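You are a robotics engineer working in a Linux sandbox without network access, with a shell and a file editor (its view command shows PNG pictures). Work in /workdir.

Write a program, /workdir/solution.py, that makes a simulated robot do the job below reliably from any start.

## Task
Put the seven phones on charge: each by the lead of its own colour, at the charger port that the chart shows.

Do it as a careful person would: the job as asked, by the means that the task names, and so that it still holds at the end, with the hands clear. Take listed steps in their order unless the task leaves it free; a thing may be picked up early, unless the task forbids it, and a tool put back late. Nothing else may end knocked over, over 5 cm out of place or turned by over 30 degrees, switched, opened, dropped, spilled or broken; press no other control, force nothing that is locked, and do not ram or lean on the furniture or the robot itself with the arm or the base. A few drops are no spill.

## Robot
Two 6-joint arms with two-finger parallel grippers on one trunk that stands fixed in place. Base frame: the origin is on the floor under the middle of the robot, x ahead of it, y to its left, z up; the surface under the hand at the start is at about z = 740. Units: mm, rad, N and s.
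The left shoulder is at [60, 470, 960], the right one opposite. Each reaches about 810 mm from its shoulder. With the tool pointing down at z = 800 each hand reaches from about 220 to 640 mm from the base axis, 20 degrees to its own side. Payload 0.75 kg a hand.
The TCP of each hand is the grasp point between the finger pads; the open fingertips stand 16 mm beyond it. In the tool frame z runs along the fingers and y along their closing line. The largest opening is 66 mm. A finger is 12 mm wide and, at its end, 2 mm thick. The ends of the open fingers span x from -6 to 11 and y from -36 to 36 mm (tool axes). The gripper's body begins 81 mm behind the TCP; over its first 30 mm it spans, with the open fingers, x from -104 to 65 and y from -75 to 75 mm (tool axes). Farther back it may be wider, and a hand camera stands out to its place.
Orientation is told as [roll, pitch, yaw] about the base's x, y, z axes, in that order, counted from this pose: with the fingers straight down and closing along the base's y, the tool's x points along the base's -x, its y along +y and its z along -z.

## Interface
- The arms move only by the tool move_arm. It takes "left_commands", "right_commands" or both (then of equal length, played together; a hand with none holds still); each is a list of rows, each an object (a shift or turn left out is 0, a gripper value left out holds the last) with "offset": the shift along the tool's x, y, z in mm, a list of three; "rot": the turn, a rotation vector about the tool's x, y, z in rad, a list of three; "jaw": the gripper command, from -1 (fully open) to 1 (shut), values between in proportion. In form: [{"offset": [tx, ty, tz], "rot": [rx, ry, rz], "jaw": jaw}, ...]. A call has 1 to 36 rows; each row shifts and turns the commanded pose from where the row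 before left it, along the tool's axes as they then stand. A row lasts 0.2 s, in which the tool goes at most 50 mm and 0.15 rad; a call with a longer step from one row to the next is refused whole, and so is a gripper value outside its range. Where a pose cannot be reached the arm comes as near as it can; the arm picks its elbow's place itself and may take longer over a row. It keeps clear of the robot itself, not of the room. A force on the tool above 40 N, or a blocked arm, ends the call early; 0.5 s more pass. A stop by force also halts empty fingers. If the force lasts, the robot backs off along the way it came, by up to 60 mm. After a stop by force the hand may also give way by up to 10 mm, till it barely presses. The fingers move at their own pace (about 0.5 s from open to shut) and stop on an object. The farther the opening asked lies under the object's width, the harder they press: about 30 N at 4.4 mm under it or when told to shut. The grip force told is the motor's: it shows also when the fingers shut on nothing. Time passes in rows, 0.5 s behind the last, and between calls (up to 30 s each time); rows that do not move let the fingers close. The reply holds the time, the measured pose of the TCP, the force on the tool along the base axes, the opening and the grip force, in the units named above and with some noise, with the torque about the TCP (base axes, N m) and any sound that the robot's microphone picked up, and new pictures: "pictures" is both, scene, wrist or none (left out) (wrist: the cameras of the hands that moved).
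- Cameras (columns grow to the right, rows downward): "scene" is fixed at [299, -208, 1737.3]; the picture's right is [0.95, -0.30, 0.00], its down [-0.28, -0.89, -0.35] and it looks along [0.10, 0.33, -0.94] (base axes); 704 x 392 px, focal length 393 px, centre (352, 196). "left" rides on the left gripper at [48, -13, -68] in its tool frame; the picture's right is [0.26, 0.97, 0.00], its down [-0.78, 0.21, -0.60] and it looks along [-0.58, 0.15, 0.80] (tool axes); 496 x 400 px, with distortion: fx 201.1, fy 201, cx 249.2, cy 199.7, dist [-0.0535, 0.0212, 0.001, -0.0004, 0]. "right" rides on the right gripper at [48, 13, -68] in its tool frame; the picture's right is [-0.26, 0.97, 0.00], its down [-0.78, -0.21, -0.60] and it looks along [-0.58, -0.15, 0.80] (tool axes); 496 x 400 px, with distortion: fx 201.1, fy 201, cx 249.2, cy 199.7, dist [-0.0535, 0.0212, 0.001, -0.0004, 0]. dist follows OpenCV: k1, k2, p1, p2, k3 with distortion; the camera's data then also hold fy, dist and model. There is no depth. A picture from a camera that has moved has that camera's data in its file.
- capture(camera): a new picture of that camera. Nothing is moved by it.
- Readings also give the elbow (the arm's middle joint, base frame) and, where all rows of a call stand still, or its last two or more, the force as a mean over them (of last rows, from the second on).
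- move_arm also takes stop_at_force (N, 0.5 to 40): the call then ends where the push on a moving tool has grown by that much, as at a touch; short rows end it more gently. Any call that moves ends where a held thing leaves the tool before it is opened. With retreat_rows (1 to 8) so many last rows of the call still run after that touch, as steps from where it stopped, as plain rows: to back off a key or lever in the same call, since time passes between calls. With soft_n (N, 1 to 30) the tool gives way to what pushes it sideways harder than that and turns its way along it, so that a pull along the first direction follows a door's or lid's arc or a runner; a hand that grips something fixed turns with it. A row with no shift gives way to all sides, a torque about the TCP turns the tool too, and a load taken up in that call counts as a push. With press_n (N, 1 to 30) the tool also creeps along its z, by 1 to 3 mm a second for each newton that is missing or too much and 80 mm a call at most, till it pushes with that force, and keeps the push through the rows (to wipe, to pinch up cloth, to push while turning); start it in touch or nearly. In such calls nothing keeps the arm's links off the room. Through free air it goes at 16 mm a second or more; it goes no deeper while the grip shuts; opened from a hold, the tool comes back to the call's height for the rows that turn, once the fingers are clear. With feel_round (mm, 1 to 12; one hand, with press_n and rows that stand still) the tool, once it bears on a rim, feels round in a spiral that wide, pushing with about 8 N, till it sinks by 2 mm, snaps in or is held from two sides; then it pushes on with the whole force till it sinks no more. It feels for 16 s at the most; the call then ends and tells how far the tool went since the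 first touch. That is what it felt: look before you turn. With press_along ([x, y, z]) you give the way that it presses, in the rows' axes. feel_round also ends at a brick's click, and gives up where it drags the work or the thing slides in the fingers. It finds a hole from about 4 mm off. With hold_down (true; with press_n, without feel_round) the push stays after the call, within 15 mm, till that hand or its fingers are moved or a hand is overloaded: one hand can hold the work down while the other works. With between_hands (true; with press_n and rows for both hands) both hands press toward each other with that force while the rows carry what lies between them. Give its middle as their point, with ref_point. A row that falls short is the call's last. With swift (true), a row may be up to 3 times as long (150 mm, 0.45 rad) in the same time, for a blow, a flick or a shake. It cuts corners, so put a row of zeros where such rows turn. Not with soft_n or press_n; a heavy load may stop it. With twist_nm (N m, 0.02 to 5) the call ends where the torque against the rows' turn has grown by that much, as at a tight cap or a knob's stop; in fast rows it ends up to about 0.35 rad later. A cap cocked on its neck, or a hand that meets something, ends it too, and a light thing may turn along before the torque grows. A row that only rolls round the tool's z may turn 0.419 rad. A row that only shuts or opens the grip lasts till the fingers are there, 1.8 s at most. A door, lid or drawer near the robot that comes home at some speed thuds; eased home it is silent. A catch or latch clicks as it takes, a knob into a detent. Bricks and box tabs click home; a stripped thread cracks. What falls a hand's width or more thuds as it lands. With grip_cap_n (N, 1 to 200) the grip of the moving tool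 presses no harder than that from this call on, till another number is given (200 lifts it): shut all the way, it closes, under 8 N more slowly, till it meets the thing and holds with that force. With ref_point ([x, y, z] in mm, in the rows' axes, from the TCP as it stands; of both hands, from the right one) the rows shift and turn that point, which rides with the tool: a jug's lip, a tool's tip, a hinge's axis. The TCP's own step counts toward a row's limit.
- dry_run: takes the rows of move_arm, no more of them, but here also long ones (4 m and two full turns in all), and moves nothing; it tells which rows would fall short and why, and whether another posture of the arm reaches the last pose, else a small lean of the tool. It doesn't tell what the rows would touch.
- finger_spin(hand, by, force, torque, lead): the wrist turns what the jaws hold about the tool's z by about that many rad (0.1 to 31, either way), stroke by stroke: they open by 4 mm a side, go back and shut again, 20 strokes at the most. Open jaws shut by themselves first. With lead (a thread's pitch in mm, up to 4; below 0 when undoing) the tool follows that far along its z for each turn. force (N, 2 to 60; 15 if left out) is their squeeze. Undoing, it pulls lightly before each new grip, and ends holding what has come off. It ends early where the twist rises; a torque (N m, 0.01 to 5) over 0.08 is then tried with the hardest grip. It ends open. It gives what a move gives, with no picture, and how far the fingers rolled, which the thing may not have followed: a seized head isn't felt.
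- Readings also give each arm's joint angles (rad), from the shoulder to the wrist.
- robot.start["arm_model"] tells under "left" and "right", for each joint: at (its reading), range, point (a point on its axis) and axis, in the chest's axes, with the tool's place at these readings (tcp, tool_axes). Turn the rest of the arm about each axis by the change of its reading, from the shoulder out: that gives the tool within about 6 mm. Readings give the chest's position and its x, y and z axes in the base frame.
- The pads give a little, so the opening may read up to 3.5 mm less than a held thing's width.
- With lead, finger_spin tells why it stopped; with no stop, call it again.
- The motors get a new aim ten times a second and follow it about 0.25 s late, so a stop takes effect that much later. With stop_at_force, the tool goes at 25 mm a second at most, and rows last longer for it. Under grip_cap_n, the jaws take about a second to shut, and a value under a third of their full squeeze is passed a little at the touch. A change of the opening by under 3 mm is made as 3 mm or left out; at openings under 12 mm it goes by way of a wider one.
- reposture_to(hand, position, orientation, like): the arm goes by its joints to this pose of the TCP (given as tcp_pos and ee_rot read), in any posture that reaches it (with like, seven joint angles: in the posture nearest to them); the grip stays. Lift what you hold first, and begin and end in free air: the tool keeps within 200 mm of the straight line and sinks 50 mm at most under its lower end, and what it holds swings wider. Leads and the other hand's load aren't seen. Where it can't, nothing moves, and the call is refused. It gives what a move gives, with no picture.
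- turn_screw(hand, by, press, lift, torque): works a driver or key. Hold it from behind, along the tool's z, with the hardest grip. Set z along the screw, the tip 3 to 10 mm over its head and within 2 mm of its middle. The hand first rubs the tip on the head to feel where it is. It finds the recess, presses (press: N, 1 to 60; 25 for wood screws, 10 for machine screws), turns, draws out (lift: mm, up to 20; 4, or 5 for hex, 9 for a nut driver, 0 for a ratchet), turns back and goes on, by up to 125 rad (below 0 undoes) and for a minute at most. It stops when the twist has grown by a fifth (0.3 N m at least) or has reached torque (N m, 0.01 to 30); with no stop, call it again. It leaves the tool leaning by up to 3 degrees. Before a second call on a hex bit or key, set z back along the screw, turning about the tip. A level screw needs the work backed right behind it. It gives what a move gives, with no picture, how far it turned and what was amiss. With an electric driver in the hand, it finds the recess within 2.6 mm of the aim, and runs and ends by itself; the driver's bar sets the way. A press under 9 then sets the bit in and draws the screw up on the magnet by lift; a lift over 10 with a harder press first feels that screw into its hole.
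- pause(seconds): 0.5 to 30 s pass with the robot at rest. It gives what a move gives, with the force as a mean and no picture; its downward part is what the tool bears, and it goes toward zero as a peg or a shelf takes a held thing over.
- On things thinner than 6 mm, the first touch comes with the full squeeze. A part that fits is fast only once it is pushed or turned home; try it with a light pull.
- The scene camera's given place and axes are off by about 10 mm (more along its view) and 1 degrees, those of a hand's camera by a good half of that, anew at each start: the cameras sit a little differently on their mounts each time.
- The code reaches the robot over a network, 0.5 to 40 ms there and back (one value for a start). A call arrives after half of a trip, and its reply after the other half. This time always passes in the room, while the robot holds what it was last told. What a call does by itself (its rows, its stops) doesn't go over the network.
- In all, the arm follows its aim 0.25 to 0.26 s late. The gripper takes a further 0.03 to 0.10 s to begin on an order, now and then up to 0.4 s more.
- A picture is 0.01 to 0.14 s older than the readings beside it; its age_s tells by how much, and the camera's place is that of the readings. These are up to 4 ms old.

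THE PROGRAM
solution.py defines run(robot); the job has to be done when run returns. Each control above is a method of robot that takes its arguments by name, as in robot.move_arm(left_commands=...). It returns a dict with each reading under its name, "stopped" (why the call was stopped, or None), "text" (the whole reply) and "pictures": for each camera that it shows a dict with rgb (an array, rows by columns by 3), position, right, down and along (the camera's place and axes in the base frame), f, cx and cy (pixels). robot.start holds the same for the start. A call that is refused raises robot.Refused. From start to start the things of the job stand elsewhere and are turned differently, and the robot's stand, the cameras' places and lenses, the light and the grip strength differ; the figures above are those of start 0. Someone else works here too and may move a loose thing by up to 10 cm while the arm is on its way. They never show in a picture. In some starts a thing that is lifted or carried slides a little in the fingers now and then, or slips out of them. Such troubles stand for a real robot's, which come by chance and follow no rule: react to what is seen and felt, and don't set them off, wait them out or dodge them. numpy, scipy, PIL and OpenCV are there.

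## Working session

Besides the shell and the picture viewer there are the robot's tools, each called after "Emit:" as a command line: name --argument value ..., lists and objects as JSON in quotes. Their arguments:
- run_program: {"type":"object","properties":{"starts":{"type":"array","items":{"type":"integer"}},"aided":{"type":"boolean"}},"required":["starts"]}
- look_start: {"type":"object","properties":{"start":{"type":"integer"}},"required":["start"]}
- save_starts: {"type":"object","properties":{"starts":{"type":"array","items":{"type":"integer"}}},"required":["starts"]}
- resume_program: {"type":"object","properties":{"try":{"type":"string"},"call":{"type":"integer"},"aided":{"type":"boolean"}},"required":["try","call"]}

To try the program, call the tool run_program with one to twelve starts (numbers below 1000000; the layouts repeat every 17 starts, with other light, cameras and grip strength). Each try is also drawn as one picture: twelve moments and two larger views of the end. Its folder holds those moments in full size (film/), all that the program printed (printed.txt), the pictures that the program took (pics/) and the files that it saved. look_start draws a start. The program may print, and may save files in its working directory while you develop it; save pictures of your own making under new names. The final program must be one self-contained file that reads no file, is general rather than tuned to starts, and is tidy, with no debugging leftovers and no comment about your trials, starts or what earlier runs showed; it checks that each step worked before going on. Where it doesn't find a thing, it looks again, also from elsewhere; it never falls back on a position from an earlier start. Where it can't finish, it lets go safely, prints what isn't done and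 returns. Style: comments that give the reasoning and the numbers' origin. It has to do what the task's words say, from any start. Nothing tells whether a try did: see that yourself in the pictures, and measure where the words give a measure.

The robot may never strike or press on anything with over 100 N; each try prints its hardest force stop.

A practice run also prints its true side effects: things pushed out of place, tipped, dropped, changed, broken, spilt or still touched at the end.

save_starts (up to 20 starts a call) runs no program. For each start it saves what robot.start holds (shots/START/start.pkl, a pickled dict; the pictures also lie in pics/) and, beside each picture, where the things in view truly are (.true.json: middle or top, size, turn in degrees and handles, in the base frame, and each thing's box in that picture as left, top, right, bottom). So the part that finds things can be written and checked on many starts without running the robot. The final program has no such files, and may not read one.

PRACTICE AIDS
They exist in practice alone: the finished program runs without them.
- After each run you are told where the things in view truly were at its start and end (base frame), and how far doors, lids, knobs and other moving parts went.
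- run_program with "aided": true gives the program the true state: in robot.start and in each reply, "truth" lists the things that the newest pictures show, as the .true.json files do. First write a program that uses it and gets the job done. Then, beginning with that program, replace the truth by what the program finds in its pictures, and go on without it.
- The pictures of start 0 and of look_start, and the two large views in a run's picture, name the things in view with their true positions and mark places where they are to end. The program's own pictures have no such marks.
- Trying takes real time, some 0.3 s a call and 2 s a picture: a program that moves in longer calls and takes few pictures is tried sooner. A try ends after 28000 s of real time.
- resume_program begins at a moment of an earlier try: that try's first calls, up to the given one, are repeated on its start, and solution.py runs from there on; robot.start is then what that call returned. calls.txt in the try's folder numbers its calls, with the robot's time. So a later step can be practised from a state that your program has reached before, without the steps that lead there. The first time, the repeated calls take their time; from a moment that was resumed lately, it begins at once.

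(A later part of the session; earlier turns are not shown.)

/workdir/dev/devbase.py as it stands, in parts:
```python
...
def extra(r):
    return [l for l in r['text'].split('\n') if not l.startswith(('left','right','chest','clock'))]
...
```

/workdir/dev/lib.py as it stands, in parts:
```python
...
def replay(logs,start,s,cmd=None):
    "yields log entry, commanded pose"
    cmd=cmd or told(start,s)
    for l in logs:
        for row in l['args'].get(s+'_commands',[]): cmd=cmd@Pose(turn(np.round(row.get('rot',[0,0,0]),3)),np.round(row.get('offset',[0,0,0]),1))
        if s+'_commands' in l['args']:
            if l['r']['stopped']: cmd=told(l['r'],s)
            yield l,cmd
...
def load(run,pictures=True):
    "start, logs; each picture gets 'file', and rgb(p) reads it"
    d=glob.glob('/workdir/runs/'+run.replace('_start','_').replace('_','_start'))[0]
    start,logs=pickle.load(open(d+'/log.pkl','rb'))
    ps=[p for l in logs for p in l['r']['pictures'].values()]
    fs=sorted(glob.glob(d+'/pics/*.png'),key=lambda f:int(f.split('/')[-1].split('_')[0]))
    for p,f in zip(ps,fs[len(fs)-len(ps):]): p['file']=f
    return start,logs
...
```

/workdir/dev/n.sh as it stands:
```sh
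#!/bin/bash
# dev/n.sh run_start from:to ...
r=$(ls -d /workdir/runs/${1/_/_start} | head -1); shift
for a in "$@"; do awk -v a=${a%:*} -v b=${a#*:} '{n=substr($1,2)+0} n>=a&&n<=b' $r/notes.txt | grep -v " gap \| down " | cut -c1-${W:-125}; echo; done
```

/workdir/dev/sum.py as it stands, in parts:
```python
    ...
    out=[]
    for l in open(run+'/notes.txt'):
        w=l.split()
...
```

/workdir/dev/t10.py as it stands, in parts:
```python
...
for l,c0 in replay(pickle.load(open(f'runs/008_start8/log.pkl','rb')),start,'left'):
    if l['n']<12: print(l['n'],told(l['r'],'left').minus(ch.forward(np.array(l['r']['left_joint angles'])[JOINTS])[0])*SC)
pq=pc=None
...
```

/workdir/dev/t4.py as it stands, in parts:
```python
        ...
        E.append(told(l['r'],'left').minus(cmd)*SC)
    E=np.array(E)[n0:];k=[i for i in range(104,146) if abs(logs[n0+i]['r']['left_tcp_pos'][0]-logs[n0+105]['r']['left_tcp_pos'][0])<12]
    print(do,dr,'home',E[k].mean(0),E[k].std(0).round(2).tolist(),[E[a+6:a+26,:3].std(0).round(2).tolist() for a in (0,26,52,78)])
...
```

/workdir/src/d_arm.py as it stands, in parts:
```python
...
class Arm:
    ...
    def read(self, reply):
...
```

View /workdir/v/b.png

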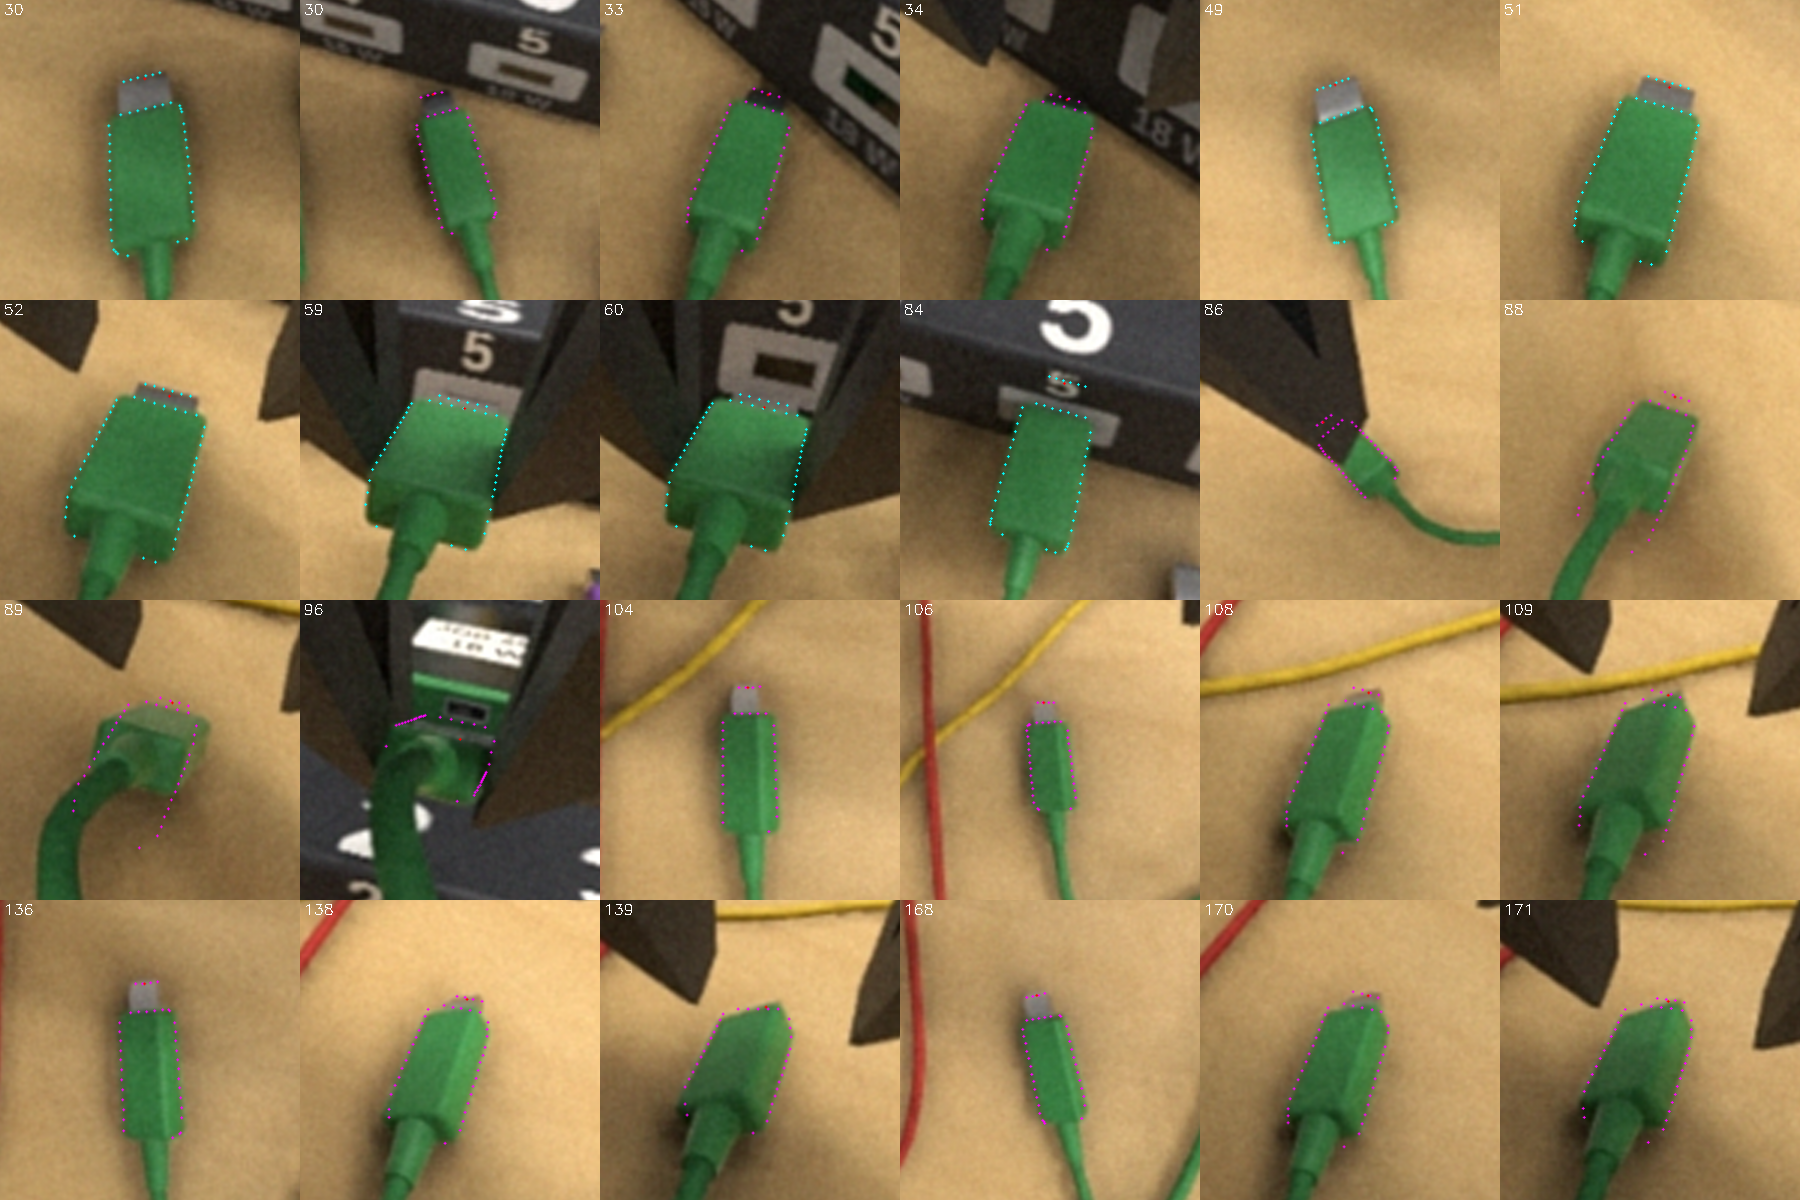

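```bash
cd /workdir; cat dev/lib.py | head -40; cat > dev/t30.py <<'E'
exec(open('/workdir/dev/lib.py').read())
import collections,re
for run in sys.argv[1:]:
    _,logs=load(run)
    for l in logs:
        e=[x for x in extra(l['r']) if x.strip() and not x.startswith(('picture','Picture','truth'))]
        e=[x[:230] for x in e]
        if e and not all(x.startswith(('done','Done')) for x in e): print(run,l['n'],e)
E
python3 dev/t30.py 021_4 | head -20
```

```text
import pickle,glob,time,sys
exec(''.join(open(f).read() for f in sorted(glob.glob('/workdir/src/[a-y]_*.py'))))
exec(open('/workdir/dev/devbase.py').read())
def told(r,s): return Pose(Rotation.from_euler('xyz',r[s+'_ee_rot']).as_matrix()@DOWN,r[s+'_tcp_pos'])
def replay(logs,start,s,cmd=None):
    "yields log entry, commanded pose"
    cmd=cmd or told(start,s)
    for l in logs:
        for row in l['args'].get(s+'_commands',[]): cmd=cmd@Pose(turn(np.round(row.get('rot',[0,0,0]),3)),np.round(row.get('offset',[0,0,0]),1))
        if s+'_commands' in l['args']:
            if l['r']['stopped']: cmd=told(l['r'],s)
            yield l,cmd
class Fake:
    def __init__(s,start): s.start=start;s.n=0
def grid(ims,cols,out='v/a.png'):
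    ims=list(ims)
    while len(ims)%cols: ims.append(np.zeros_like(ims[0]))
    cv2.imwrite(out,np.vstack([np.hstack(ims[i:i+cols]) for i in range(0,len(ims),cols)]))
def note(*a): print(*[fmt(x) for x in a])
def views(run,upto=9999):
    "replays the calibration of a Job run; yields (call, arm, picture, log entry)"
    start,logs=load(run)
    arms={s:Arm(Fake(start),s) for s in('left','right')};sh={s:[] for s in arms}
    for l in logs:
        if l['n']>upto: break
        for s,a in arms.items():
            if s+'_commands' not in l['args']: continue
            a.read(l['r'])
            if s not in l['r']['pictures']: continue
            rgb(l['r']['pictures'][s]);p=a.picture();sh[s].append((p,a.opening))
            if len(sh[s])==2: a.mount=fit_mount(s,sh[s])
            if len(sh[s])>2: a.locate(p,len(sh[s])==3);yield l['n'],a,p,l

def load(run,pictures=True):
    "start, logs; each picture gets 'file', and rgb(p) reads it"
    d=glob.glob('/workdir/runs/'+run.replace('_start','_').replace('_','_start'))[0]
    start,logs=pickle.load(open(d+'/log.pkl','rb'))
    ps=[p for l in logs for p in l['r']['pictures'].values()]
    fs=sorted(glob.glob(d+'/pics/*.png'),key=lambda f:int(f.split('/')[-1].split('_')[0]))
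    for p,f in zip(ps,fs[len(fs)-len(ps):]): p['file']=f
021_4 78 ['heard: snap']
021_4 134 ['stops so far: 1, the hardest at 48 N', 'stopped in row 8 (left hand): the force on the tool passed its limit at 48 N (the readings are from after the stop); the commanded pose is now the measured one']
021_4 135 ['stops so far: 1, the hardest at 48 N']
021_4 136 ['stops so far: 1, the hardest at 48 N']
021_4 137 ['stops so far: 1, the hardest at 48 N']
021_4 138 ['stops so far: 1, the hardest at 48 N']
021_4 139 ['stops so far: 1, the hardest at 48 N']
021_4 140 ['stops so far: 1, the hardest at 48 N']
021_4 141 ['stops so far: 1, the hardest at 48 N']
021_4 142 ['stops so far: 1, the hardest at 48 N']
021_4 143 ['stops so far: 1, the hardest at 48 N']
021_4 144 ['stops so far: 1, the hardest at 48 N']
021_4 145 ['stops so far: 1, the hardest at 48 N']
021_4 146 ['stops so far: 1, the hardest at 48 N']
021_4 147 ['stops so far: 1, the hardest at 48 N']
021_4 148 ['stops so far: 1, the hardest at 48 N']
021_4 149 ['stops so far: 1, the hardest at 48 N']
021_4 150 ['stops so far: 1, the hardest at 48 N']
021_4 151 ['stops so far: 1, the hardest at 48 N']
021_4 152 ['stops so far: 1, the hardest at 48 N']Traceback (most recent call last):
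  File "/workdir/dev/t30.py", line 8, in <module>
    if e and not all(x.startswith(('done','Done')) for x in e): print(run,l['n'],e)
                                                                ~~~~~^^^^^^^^^^^^^^
BrokenPipeError: [Errno 32] Broken pipe
```

```bash
cd /workdir; cat > dev/t30.py <<'E'
exec(open('/workdir/dev/lib.py').read())
import collections,re
for run in sys.argv[1:]:
    _,logs=load(run);out=collections.defaultdict(list)
    for l in logs:
        for x in extra(l['r']):
            if x.strip() and not x.startswith(('picture','Picture','truth','stops so')): out[re.sub(r'\d+','#',x)[:170]].append(l['n'])
    for k,v in out.items(): print(run,k,v)
E
python3 dev/t30.py 021_{0,1,2,4,5,6,7,9,10,11,12,13} | cut -c1-260; python3 - <<'E'
exec(open('/workdir/dev/lib.py').read())
s,logs=load('021_4')
print(logs[77]['r'].keys());print(logs[77]['r']['text'])
for l,c in replay(logs,s,'left'):
    if 129<=l['n']<=134: print(l['n'],c.p,l['r']['left_tcp_pos'],l['r']['left_joint angles'],l['r']['left_elbow'],l['r']['clock'])
E
```

```text
021_0 heard: snap [62, 102, 166, 203, 247, 284, 328, 436, 482, 518, 572, 608, 653]
021_0 stopped in row # (left hand): the force on the tool passed its limit at # N (the readings are from after the stop); the commanded pose is now the measured one [368, 389, 414]
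021_1 heard: snap [61, 98, 210, 247, 296, 488, 529, 577, 617, 663, 700, 750, 786, 833, 871]
021_1 stopped in row # (right hand): the force on the tool passed its limit at # N (the readings are from after the stop); the commanded pose is now the measured one [171, 315, 316, 719]
021_1 heard: pop [347]
021_2 heard: snap [75, 126, 174, 212, 256, 292, 353, 394, 438, 473, 661, 697, 953]
021_2 heard: pop [620, 621]
021_2 stopped in row # (right hand): the force on the tool passed its limit at # N (the readings are from after the stop); the commanded pose is now the measured one [822]
021_4 heard: snap [78, 251, 492, 529, 594, 628, 674, 714, 759, 795, 876, 915, 961]
021_4 stopped in row # (left hand): the force on the tool passed its limit at # N (the readings are from after the stop); the commanded pose is now the measured one [134, 164, 265]
021_4 heard: pop [277, 362]
021_5 stopped in row # (right hand): the force on the tool passed its limit at # N (the readings are from after the stop); the commanded pose is now the measured one [159, 848, 878]
021_5 heard: snap [194, 243, 283, 330, 382, 425, 522, 557, 741, 777, 901, 939]
021_5 heard: pop [444]
021_5 stopped in row # (left hand): the force on the tool passed its limit at # N (the readings are from after the stop); the commanded pose is now the measured one [614, 631, 648, 656]
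021_5 stopped in row # (right hand): the arm was blocked; the commanded pose is now the measured one [875, 903]
021_6 heard: snap [79, 115, 163, 338, 388, 422, 468, 513, 551, 627, 670, 717, 757, 801, 841]
021_6 heard: pop [190]
021_7 heard: snap [61, 100, 156, 195, 239, 277, 324, 358, 401, 438, 504, 540, 587, 624, 676]
021_7 stopped in row # (right hand): the force on the tool passed its limit at # N (the readings are from after the stop); the commanded pose is now the measured one [588]
021_7 heard: pop [656]
021_7 stopped in row # (right hand): the arm was blocked; the commanded pose is now the measured one [714]
021_9 heard: snap [99, 153, 199, 238, 309, 413, 461, 497, 546, 590, 636, 676, 723, 780]
021_9 stopped in row # (right hand): the arm was blocked; the commanded pose is now the measured one [374]
021_10 heard: snap [63, 98, 163, 198, 292, 367, 437, 475, 522, 562, 610, 647, 692, 728]
021_10 stopped in row # (right hand): the force on the tool passed its limit at # N (the readings are from after the stop); the commanded pose is now the measured one [330]
021_11 heard: snap [57, 110, 173, 211, 254, 291, 338, 383, 429, 467, 510, 551, 701]
021_11 stopped in row # (left hand): the force on the tool passed its limit at # N (the readings are from after the stop); the commanded pose is now the measured one [631, 654, 676]
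021_11 stopped in row # (right hand): the force on the tool passed its limit at # N (the readings are from after the stop); the commanded pose is now the measured one [747]
021_12 heard: snap [57, 105, 274, 347, 416, 511, 556, 658, 849, 915, 959]
021_12 stopped in row # (right hand): the arm was blocked; the commanded pose is now the measured one [195]
021_12 stopped in row # (right hand): the force on the tool passed its limit at # N (the readings are from after the stop); the commanded pose is now the measured one [255]
021_12 stopped in row # (left hand): the arm was blocked; the commanded pose is now the measured one [458]
021_12 heard: pop [585, 712]
021_13 heard: snap [78, 114, 177, 240, 288, 325, 461, 504, 544, 627, 699, 746, 806, 854, 893]
021_13 heard: pop [137]
dict_keys(['stopped', 'text', 'clock', 'left_tcp_pos', 'left_ee_rot', 'left_force', 'left_mean force', 'left_ft_torque', 'left_opening', 'left_grasp_force', 'left_joint angles', 'left_elbow', 'right_tcp_pos', 'right_ee_rot', 'right_force', 'right_mean force', 'right_ft_torque', 'right_opening', 'right_grasp_force', 'right_joint angles', 'right_elbow', "left joints allow a turn about the tool's z of", 'chest position', 'chest axes', 'heard', 'truth', 'pictures'])
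clock: 164.0
left_tcp_pos: [491.8, 92.6, 773.6]
left_ee_rot: [0.045, -0.56, -0.049]
left_force: [-18.3, 7.4, 3.1]
left_mean force: [-19.18, 9.1, 4.23]
left_ft_torque: [0.18, 0.15, 0.12]
left_opening: 16.0
left_grasp_force: 29.9
left_joint angles: [0.864, 0.82, 0.0, 1.386, -0.712, 0.695, 1.332]
left_elbow: [229.1, 272.0, 1121.0]
right_tcp_pos: [298.4, -449.3, 998.6]
right_ee_rot: [0.021, 0.002, -0.004]
right_force: [0.7, 0.0, 0.8]
right_mean force: [0.4, 0.2, -0.31]
right_ft_torque: [0.02, -0.01, -0.04]
right_opening: 65.9
right_grasp_force: 0.0
right_joint angles: [0.068, -0.374, 0.0, 2.155, 0.023, 1.36, 0.066]
right_elbow: [6.0, -474.0, 1261.1]
left joints allow a turn about the tool's z of: [4.363, -1.745]
chest position: [-0.1, -0.1, 960.1]
chest axes: [[1.0, 0.0, 0.0002], [0.0, 1.0, 0.0], [-0.0002, 0.0, 1.0]]
heard: snap
129 [347.19 205.08 764.33] [350.8, 205.3, 762.0] [0.984, 0.501, 0.0, 2.133, -1.096, 0.572, 2.096] [168.2, 306.9, 1195.2] 258.6
130 [276.6  211.76 767.63] [282.4, 214.2, 766.2] [1.143, 0.394, 0.0, 2.36, -1.306, 0.522, 2.323] [130.9, 315.0, 1214.0] 262.6
131 [276.6  211.76 767.63] [282.4, 214.3, 766.2] [1.143, 0.394, 0.0, 2.36, -1.306, 0.522, 2.323] [130.9, 315.0, 1214.0] 264.3
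132 [253.71 211.71 806.38] [277.6, 212.5, 775.4] [1.159, 0.36, 0.0, 2.365, -1.248, 0.532, 2.274] [125.1, 321.9, 1220.2] 265.0
133 [253.69 211.69 877.13] [277.4, 212.8, 776.1] [1.159, 0.354, 0.0, 2.365, -1.239, 0.534, 2.267] [123.9, 322.9, 1221.0] 265.8
134 [324.7 229.3 762.8] [324.7, 229.3, 762.8] [0.869, 0.478, 0.0, 2.032, -0.354, 0.733, 1.105] [182.9, 324.1, 1199.0] 267.9
```

```bash
cd /workdir; cat > dev/t31.py <<'E'
exec(open('/workdir/dev/lib.py').read())
import re
# pushes without a snap, and what followed
for run in sys.argv[1:]:
    _,logs=load(run);heard={l['n']:l['r'].get('heard') for l in logs if l['r'].get('heard')}
    d=glob.glob('/workdir/runs/'+run.replace('_','_start'))[0];cur='';ps=[];pend=None
    for ln in open(d+'/notes.txt'):
        n=int(ln.split()[0][1:]);w=ln.split()[1:]
        if w[0]=='=====': cur=' '.join(w[1:3])
        if w[0]=='push': ps.append((n,float(w[1]),float(re.search(r'\[\s*(\S+)',ln).group(1))))
        if w[0]=='relaxed':
            h=[(k,v) for k,v in heard.items() if ps[0][0]-1<=k<=n];lod,firm=w[-2:]
            k=h[0][0] if h else None
            s='%s %s #%d n=%d maxF %.0f depth %.1f lodged %s firm %s %s'%(run,cur,n,len(ps),ps[-1][1],ps[-1][2],lod,firm,h and [(ps[-1][0]-k,v) for k,v in h])
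            pend=s if (not h or firm!='True') else None
            if pend and lod=='False': print(s);pend=None
            ps=[]
        if w[0]=='sitting' and pend: print(pend,'| sitting',' '.join(w[3:])[:110]);pend=None
E
python3 dev/t31.py 021_{0,1,2,4,5,6,7,9,10,11,12,13} | cut -c1-220
```

```text
021_0 blue narrow #369 n=8 maxF 40 depth 1.4 lodged False firm False []
021_0 blue narrow #390 n=9 maxF 40 depth 1.1 lodged False firm False []
021_0 blue narrow #415 n=9 maxF 40 depth 1.4 lodged False firm False []
021_0 orange narrow #693 n=7 maxF 12 depth 5.2 lodged True firm True [] | sitting 0.93 [-2.14 0.01 -0.17 1.28 -0.74 -0.75] None
021_1 purple narrow #172 n=13 maxF 40 depth 2.8 lodged True firm False [] | sitting 0.50 [-5.94 -4.21 -0.07 2.97 -2.56 -6.48] None
021_1 red wide #918 n=13 maxF 26 depth 8.6 lodged True firm True [] | sitting 0.76 [-0.29 -0.45 -0.18 -0.39 -1.25 -1.41] ([500.0, 182.0, 759.0] -91.00 93)
021_2 purple narrow #527 n=3 maxF 6 depth -1.9 lodged False firm False []
021_2 purple narrow #541 n=3 maxF 6 depth -0.7 lodged False firm False []
021_2 purple narrow #555 n=3 maxF 6 depth -0.2 lodged False firm False []
021_2 purple narrow #569 n=3 maxF 6 depth -0.1 lodged False firm False []
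021_2 purple narrow #583 n=3 maxF 4 depth -0.1 lodged False firm False []
021_2 purple narrow #597 n=3 maxF 6 depth -0.2 lodged False firm False []
021_2 purple narrow #611 n=3 maxF 6 depth 0.7 lodged False firm False []
021_4 purple wide #326 n=7 maxF 14 depth 5.1 lodged False firm False []
021_4 purple wide #344 n=5 maxF 8 depth 10.4 lodged False firm False []
021_5 green narrow #473 n=12 maxF 22 depth 6.6 lodged True firm True [] | sitting 0.93 [-4.85 0.01 -0.37 0.99 -3.66 0.3 ] ([546.0, 174.0, 792.0] -90.00 103)
021_5 orange wide #826 n=9 maxF 14 depth 3.6 lodged False firm False []
021_5 orange wide #849 n=10 maxF 40 depth 3.5 lodged True firm False [] | sitting 0.93 [-3.96 -0.98 0.16 1.45 0.71 10.23] None
021_5 orange wide #876 n=13 maxF 40 depth 4.7 lodged False firm False []
021_5 orange wide #904 n=13 maxF 40 depth 6.7 lodged True firm False [(2, 'snap')] | sitting 0.93 [-1.56 -0.37 0.23 0.84 -1.09 4.28] None
021_6 green narrow #219 n=11 maxF 20 depth 6.1 lodged True firm True [] | sitting 0.54 [-2.45 -3.78 0.16 2.34 0.06 -6.05] ([546.0, 170.0, 798.0] -100.00 110)
021_6 green wide #882 n=10 maxF 18 depth 8.1 lodged True firm True [] | sitting 0.91 [-0.42 0.08 0.57 -0.38 1.05 -4.16] ([500.0, 45.0, 760.0] -94.00 91)
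021_7 orange wide #589 n=9 maxF 40 depth 6.6 lodged True firm False [(1, 'snap')] | sitting 0.88 [-1.68 -0.5 0.27 0.67 2.92 4.63] None
021_7 orange wide #715 n=12 maxF 40 depth 5.7 lodged True firm False [] | sitting 0.93 [-0.66 0.07 0.36 0.02 -0.57 1.82] None
021_9 blue wide #287 n=9 maxF 18 depth 0.1 lodged False firm False []
021_9 blue narrow #375 n=12 maxF 40 depth 6.1 lodged True firm True [] | sitting 0.37 [-7.08 0.79 -0.24 -0.57 -1.89 1.54] ([542.0, 6.0, 786.0] -83.00 90)
021_9 orange narrow #762 n=9 maxF 18 depth 0.2 lodged False firm False []
021_10 yellow narrow #420 n=10 maxF 18 depth 0.2 lodged False firm False []
021_11 orange wide #632 n=9 maxF 40 depth 1.4 lodged False firm False []
021_11 orange wide #655 n=11 maxF 40 depth 2.0 lodged False firm False []
021_11 orange wide #677 n=10 maxF 40 depth 1.9 lodged False firm False []
021_11 orange narrow #748 n=13 maxF 40 depth 0.9 lodged False firm False []
021_11 orange narrow #769 n=7 maxF 12 depth 5.0 lodged True firm True [] | sitting 0.85 [-2.29 0.18 0.18 0.67 2.68 0.04] None
021_12 purple narrow #171 n=7 maxF 13 depth 5.7 lodged True firm True [] | sitting 0.96 [-5.31 0.29 -0.14 -0.21 -0.39 0.84] None
021_12 purple narrow #196 n=11 maxF 40 depth 1.9 lodged False firm False []
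021_12 purple narrow #213 n=1 maxF 2 depth -0.6 lodged False firm False []
021_12 purple narrow #235 n=9 maxF 18 depth -0.8 lodged False firm False []
021_12 purple narrow #256 n=9 maxF 40 depth -1.2 lodged False firm False []
021_12 blue narrow #459 n=11 maxF 40 depth 3.3 lodged True firm False [] | sitting 0.22 [ 1.26 0.59 0.02 0.07 -0.07 0.08] ([544.0, 67.0, 790.0] 66.00 88)
021_12 yellow narrow #620 n=10 maxF 18 depth 0.3 lodged False firm False []
021_13 purple wide #676 n=3 maxF 6 depth 0.5 lodged False firm False []
021_13 orange narrow #785 n=10 maxF 19 depth -0.7 lodged False firm False []
```

```bash
cd /workdir
cat > dev/mos.py <<'E'
import sys,glob,cv2,numpy as np
# cols scale run:call,call ... (first mosaic at or after each call)
cols=int(sys.argv[1]);sc=float(sys.argv[2]);ims=[]
for a in sys.argv[3:]:
    r,cs=a.split(':');fs=sorted(glob.glob('/workdir/runs/'+r.replace('_','_start')+'/mos/*.png'))
    for f in (fs if cs=='' else [next((f for f in fs if int(f[-8:-4])>=int(c)),fs[-1]) for c in cs.split(',')]):
        im=cv2.imread(f);cv2.putText(im,r,(100,390),0,.8,(255,255,255),2)
        ims.append(cv2.resize(im,None,fx=sc,fy=sc,interpolation=cv2.INTER_AREA))
while len(ims)%cols: ims.append(np.zeros_like(ims[0]))
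cv2.imwrite('/workdir/v/a.png',np.vstack([np.hstack(ims[i:i+cols]) for i in range(0,len(ims),cols)]))
E
python3 dev/mos.py 2 1 021_12:; W=150 dev/n.sh 021_12 138:363 | grep -v "push\|feel\|locate\|seen\|place" | head -90
```

```text
#138 ===== purple narrow 35.03
#139   find [ -68.04 -116.17    0.  ] wide 0.97 0.67 [-70.63 -70.08   4.72] 15.50
#139   find [ -68.04 -116.17    0.  ] narrow 0.91 0.91 [ -58.36 -113.58    3.81] 15.19
#139   grip (11.62 1.17 right 40.00 15)
#141   aim 1.00 67 [ 1.22  0.19 -0.54  0.46 -2.15  0.33] [ -57.13 -113.39    3.27]
#142   aim 1.00 67 [ 1.5   0.22 -0.35 -0.94 -0.01  0.04] [ -55.63 -113.17    2.92]
#146   shut 11.80 32.50 [-0.35  1.02  1.23 -0.14 -0.01 -0.19]
#149   measure 0.91 32 [ 4.49 -0.    1.69  0.21 16.07 -0.03] 11.80
#150   measure 0.84 36 [ -4.34  -0.19  -2.21  -0.2  -14.09   0.4 ] 11.80
#171   relaxed [5.48 0.36 0.07] [-1.7  1.4  1.8] True True
#175   sitting purple narrow 0.96 [-5.31  0.29 -0.14 -0.21 -0.39  0.84] None
#175 ===== purple narrow 37.77
#176   sitting purple narrow 0.93 [-4.63  0.31 -0.36 -0.09  0.46  0.71] None
#176   grip (11.48 7.48 right 40.00 15)
#178   aim 0.94 63 [-0.55 -0.06 -0.49 -2.1  -4.36 -1.02] [  44.42 -167.75   54.99]
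#179   aim 0.97 65 [-1.69  0.27  1.59 -0.52 -7.7   0.55] [  42.73 -167.48   56.58]
#183   shut 12.00 33.20 [-0.11 -0.56 -1.3   0.45  0.17 -0.1 ]
#184   measure 0.92 36 [ 0.91  0.07 -1.73 -0.35 -0.12  0.04] 12.00
#196   relaxed [ 1.83  0.56 -1.1 ] [ 6.8 10.9  1.3] False False
#200   measure 0.79 31 [-0.01  0.09  3.34 -0.16 -9.31  0.21] 11.80
#201   measure 0.85 33 [-1.78 -0.21 -0.79  0.31  3.4  -1.09] 11.80
#213   relaxed [-1.08 -4.08 -6.02] [-0.5  0.6 -0.9] False False
#213   MISSED
#215   measure 0.97 38 [0.58 0.09 0.36 0.23 0.82 0.32] 11.80
#235   relaxed [-0.22 -0.13 -7.56] [ 8.6 11.1 -1.5] False False
#235   MISSED
#237   measure 0.97 38 [-0.18 -0.06  0.56  0.12 -2.23 -0.01] 11.80
#256   relaxed [-1.11  3.96 -0.73] [2.8 5.8 1.2] False False
#256   MISSED
#258   measure 0.97 38 [ 0.08 -0.03  0.16  0.04 -0.86  0.16] 11.80
#276   relaxed [ 5.23 -0.35 -0.15] [ 9.7 10.9  1.5] True True
#280   sitting purple narrow 0.91 [-2.56 -0.39  0.54  0.93  2.84  2.96] None
#282 ===== purple wide 41.43
#287   find [-50. 110.   0.] wide 0.81 0.81 [-10.92 -26.79   3.32] 36.15
#287   grip None
#288   shift left 30.00 42
#290   aim 0.64 52 [ 0.66  1.53  1.44  1.46 -1.19 -0.55] [-10.27 -25.26   4.76]
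#291 ===== purple wide 44.40
#292   find [-21.94 -34.85   0.  ] wide 0.57 0.42 [-10.83 -25.59   4.07] 36.34
#295   find [-50. 110.   0.] wide 0.86 0.71 [-10.96 -27.15   3.28] 36.65
#303   grip None
#304   shift left 30.00 32
#306   aim 0.64 52 [ 0.98  2.01  1.3   0.67  0.4  -1.31] [ -9.98 -25.15   4.57]
#307 ===== tug purple wide
#308   tug 79 [-31.3  -40.72   2.  ] 36.00 [-141.3   -40.72    2.  ] left 30.00
#314   shut 1.40 33.10 [ 1.3   1.2   0.98 -0.12 -2.54 -0.74]
#319 ===== purple wide 51.74
#320   find [-114.95  -40.72    0.  ] wide 0.95 0.95 [-119.46  -12.84    4.89] 43.64
#320   grip (13.88 1.51 left 40.00 15)
#322   aim 1.00 81 [-0.78 -1.02  0.73  1.26  0.29 -0.32] [-120.24  -13.86    5.61]
#323   aim 1.00 81 [-0.06  0.09 -0.69  0.51  0.76 -0.13] [-120.3   -13.77    4.92]
#327   shut 15.80 33.20 [ 1.54  0.02  1.49 -0.55 -3.19 -0.56]
#330   measure 0.98 55 [ 0.06  0.2   0.62  0.63 -1.67  0.37] 15.80
#331   measure 1.00 56 [ 0.06  0.12 -0.23  0.55  0.35  0.26] 15.80
#349   relaxed [7.94 0.09 0.38] [-2.6 -0.8  3.9] True True
#353   sitting purple wide 0.93 [-0.51 -0.01  0.06  0.94 -0.68 -1.25] None
#354 ===== survey 54.43
#363 order blue yellow red white orange 0.45 []
#363 ===== blue wide 62.57
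```

View /workdir/v/a.png

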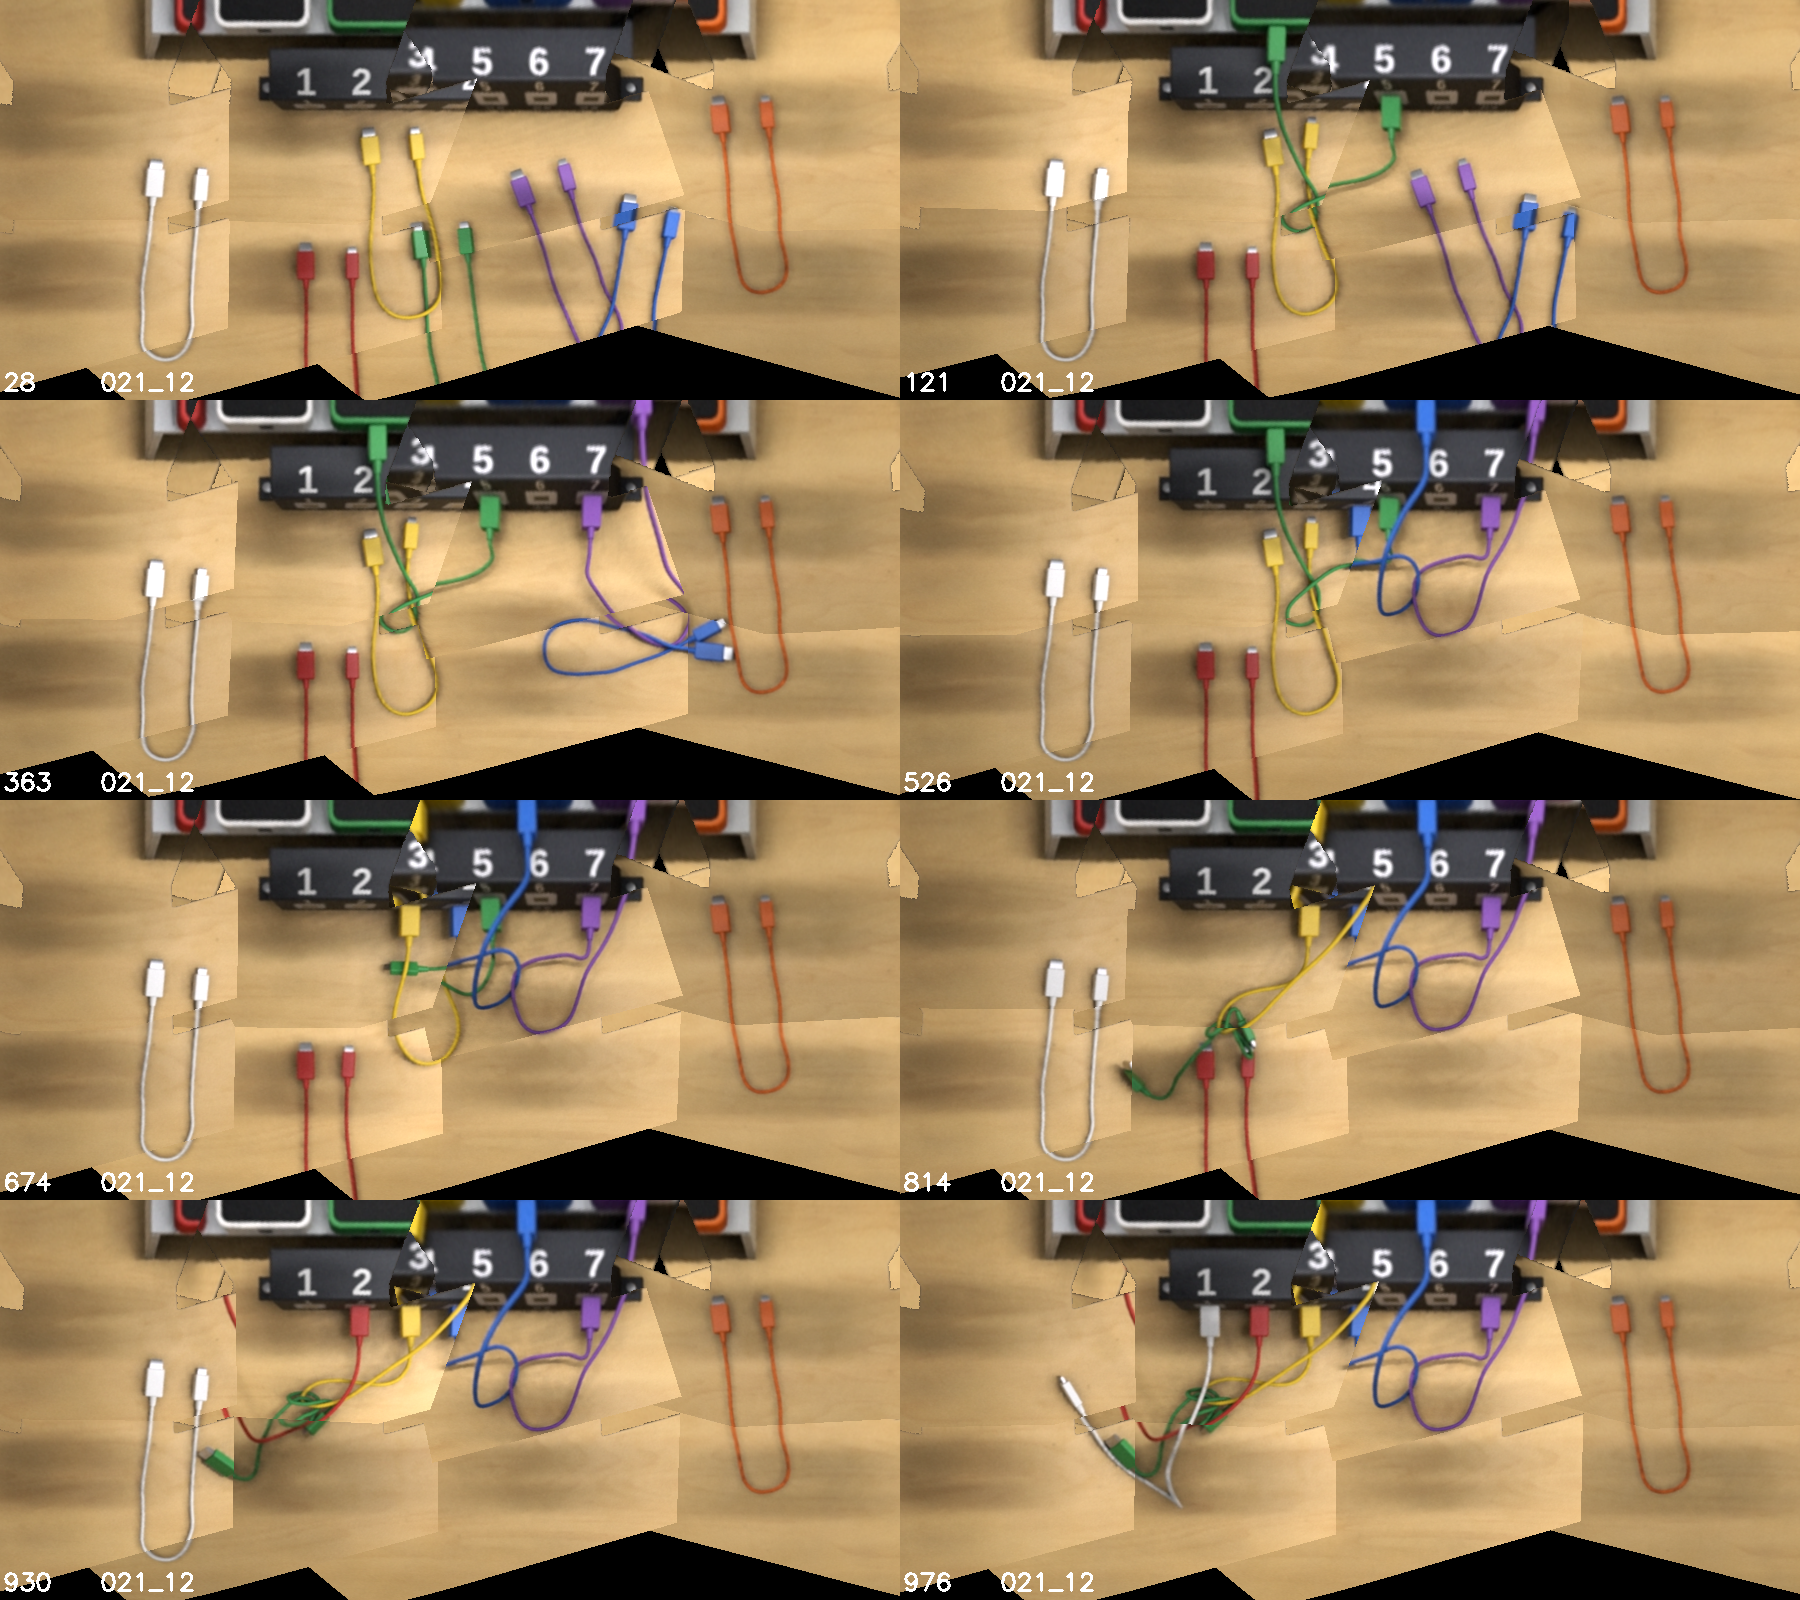

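```bash
cd /workdir; python3 dev/mos.py 2 1 021_5:0,200,390,490,570 021_6:130,230,350; cp v/a.png v/b.png; W=150 dev/n.sh 021_5 29:161 425:492 | grep -v "push\|feel\|locate\|seen [a-z]* [wn]\|place" | head -90
```

```text
#29 order purple red white green blue yellow orange 12.01 [('pg', 3.0), ('pb', 4.5), ('py', 1.8), ('rw', 1.7), ('gy', 0.7)]
#29 ===== room blue wide
#30   find [ -32.56 -162.19    0.  ] wide 0.96 0.96 [ -19.45 -160.77    4.35] 4.72
#30   find [ -32.56 -162.19    0.  ] narrow 0.76 0.46 [ -17.56 -206.89    3.72] 4.94
#31   shift right 30.00 15
#33   aim 0.96 78 [ 0.84 -0.01  0.03  1.44 -3.25  0.77] [ -18.6  -160.78    4.38]
#34   aim 0.86 70 [ 2.23 -0.36 -1.18 -1.64 -1.35  0.91] [ -16.37 -161.14    3.19]
#38   shut 15.90 32.80 [-0.72 -0.56  1.1  -0.   -0.01 -0.61]
#39   lay False
#46 ===== purple narrow 20.33
#48   find [-33.53  13.01   0.  ] wide 0.96 0.66 [-38.37  61.01   5.07] 24.02
#48   find [-33.53  13.01   0.  ] narrow 0.78 0.78 [-21.57  17.57   4.25] 22.01
#48   grip None
#49   shift left 30.00 15
#51   aim 1.00 67 [ 0.08  0.61 -0.32  3.24 -1.28  1.54] [-21.49  18.18   3.93]
#52   aim 1.00 67 [ 0.95  0.58 -0.62  2.01 -0.62  0.  ] [-20.53  18.76   3.31]
#56   shut 12.00 33.00 [ 1.67 -3.24  0.75 -0.01 -0.22 -0.41]
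#57   lay False
#63 ===== purple narrow 23.94
#66   find [ -70. -138.    0.] narrow 0.80 0.80 [ -47.16 -126.68    3.84] -34.51
#66   grip (5.71 1.28 right 20.00 15)
#68   aim 0.19 13 [-1.97 -3.48  0.75  2.27 -1.66 -1.82] [ -49.13 -130.16    4.58]
#69   aim 0.06 4 [-1.72  0.42  0.7  -1.32 -2.43 -1.87] [ -48.88 -126.26    4.53]
#69 TROUBLE the plug is not where it was seen
#70 ===== purple narrow 25.76
#71   find [ -57.67 -119.45    0.  ] narrow 0.65 0.50 [ -43.03 -128.29    3.95] -27.47
#72   find [ -70. -138.    0.] narrow 0.70 0.55 [ -43.12 -128.42    3.98] -27.56
#73   find [ -50. -110.    0.] wide 0.86 0.56 [-40.4   59.19   4.58] 35.63
#73   find [ -50. -110.    0.] narrow 0.64 0.49 [ -42.71 -128.12    4.14] -23.85
#74   find [-180. -110.    0.] wide 0.55 0.10 [ -42.46 -125.3     3.97] -11.21
#77   find [-50. 110.   0.] wide 0.94 0.64 [-40.62  58.99   4.45] 35.68
#83   grip None
#84   shift left 30.00 32
#86   aim 0.37 25 [ 0.05 -2.96  2.19 -4.68 -2.83 -9.71] [-40.58  56.03   6.64]
#87   aim 0.41 28 [-10.62 -10.54   9.06  -5.6   -0.23  -0.65] [-51.25  48.44  13.51]
#87 TROUBLE the plug is not where it was seen
#88 ===== tug purple narrow
#89   tug 58 [ -31.95 -126.42    2.  ] 26.97 [-141.95 -126.42    2.  ] right 30.00
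#96   shut 0.00 25.30 [ 1.81  0.04  1.85 -0.39 -0.04 -0.3 ]
#96 TROUBLE the fingers shut on nothing
#100 ===== purple narrow 39.37
#102   find [-50.97  51.55   0.  ] wide 0.98 0.53 [-40.72  59.04   5.1 ] 36.48
#104   find [-50. 110.   0.] wide 0.94 0.49 [-40.51  58.97   4.59] 35.45
#106   find [ -50. -110.    0.] wide 0.85 0.40 [-40.11  59.56   4.5 ] 35.18
#106   find [ -50. -110.    0.] narrow 0.66 0.51 [ -42.27 -126.71    4.05] -34.11
#107   find [-180. -110.    0.] narrow 0.67 0.52 [ -40.48 -123.71    4.21] -22.22
#112   grip None
#113   shift left 30.00 32
#116   aim 0.37 25 [ 0.06 -3.05  1.37 -5.45  0.64 -8.58] [-40.67  55.99   6.47]
#117   aim 0.49 33 [-10.63 -10.92   7.92  -3.93   3.09  -0.62] [-51.36  48.12  13.02]
#117 TROUBLE the plug is not where it was seen
#118 ===== purple narrow 50.60
#119   find [-50.97  51.48   0.  ] wide 0.91 0.31 [-40.48  59.22   4.23] 36.48
#121   find [ -70. -138.    0.] narrow 0.81 0.66 [ -42.96 -126.91    4.07] -34.43
#123   find [-50. 110.   0.] wide 0.95 0.35 [-40.71  58.86   4.51] 35.93
#125   find [ -50. -110.    0.] wide 0.85 0.25 [-40.24  59.5    4.43] 35.64
#125   find [ -50. -110.    0.] narrow 0.57 0.42 [ -41.58 -126.02    3.98] -14.69
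#126   find [-180. -110.    0.] wide 0.63 0.18 [ -41.83 -124.89    3.94] -21.23
#131   grip (5.03 18.25 right 15.00 21)
#133   aim 0.10 7 [-3.14 -3.58  1.17  1.36 -3.66 -2.08] [ -46.1  -130.5     5.25]
#134   aim 0.37 25 [ 3.55 -2.1   0.26  3.8  -0.38 -3.85] [ -39.41 -129.01    4.34]
#138   shut 10.40 33.00 [-0.41  1.16  0.78  0.27 -0.22  0.22]
#139 TROUBLE the fingers are 9.9 mm apart, which is not the plug's width
#140   lay False
#146 ===== tug purple narrow
#147   tug 48 [-116.07 -146.25    2.  ] 88.00 [-200.   -146.25    2.  ] right 30.00
#153   shut 1.60 32.80 [-0.45  0.85  0.94  0.91 -0.02  0.37]
#158 ===== purple narrow 58.99
#159 TROUBLE stopped in row 7 (right hand): the force on the tool passed its limit at 40 N (the readings are from after the stop); the commanded pose 
#161 ===== purple wide 59.52

#427   relaxed [ 7.46 -0.41 -0.04] [-0.2 -2.8  6.3] True True
#431   sitting green wide 0.78 [-0.47 -0.13  0.69  1.11  1.11 -1.6 ] ([500.0, 44.0, 760.0] -91.00 90)
#432 ===== green narrow 105.72
#433   find [-134.94  -38.94    0.  ] narrow 0.78 0.78 [-22.5  -36.44   3.59] 26.14
#433   grip (12.41 1.71 left 30.00 21)
#435   aim 0.69 46 [ 0.43  0.42  0.19 -2.62  0.23 -0.06] [-22.07 -36.02   3.78]
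#436   aim 0.66 44 [ 0.52  0.74  0.22  7.99 -2.    0.75] [-21.55 -35.28   4.  ]
#440   shut 11.70 32.80 [ 0.27  0.32  1.16  0.55 -0.05 -1.24]
#444   measure 0.71 27 [-5.95  0.1   2.39 -0.08 15.78 -0.52] 11.70
#445   measure 0.73 27 [  6.84  -0.36   0.74   0.22 -10.25   0.81] 11.70
#473   relaxed [ 6.31 -0.39 -1.81] [-6.2  0.8  5.1] True True
#477   sitting green narrow 0.93 [-4.85  0.01 -0.37  0.99 -3.66  0.3 ] ([546.0, 174.0, 792.0] -90.00 103)
#477 ===== green narrow 108.41
#478   sitting green narrow 0.87 [-0.95  0.13 -0.16 -1.25 -0.65  1.  ] ([546.0, 174.0, 792.0] -90.00 103)
#479 ===== survey 109.28
#490   sitting green wide 0.20 [-5.24  0.48 -0.11 -0.12  0.   -0.02] ([486.0, 126.0, 746.0] 172.00 81)
#491   sitting green wide 0.30 [-0.61 -0.44  0.06  0.45 -0.05  0.64] ([486.0, 126.0, 746.0] 172.00 81)
#492   sitting green wide 0.27 [-0.72  0.49  0.06  0.27 -0.51  0.61] ([486.0, 126.0, 746.0] 172.00 81)
#492 order yellow green blue orange 0.60 []
```

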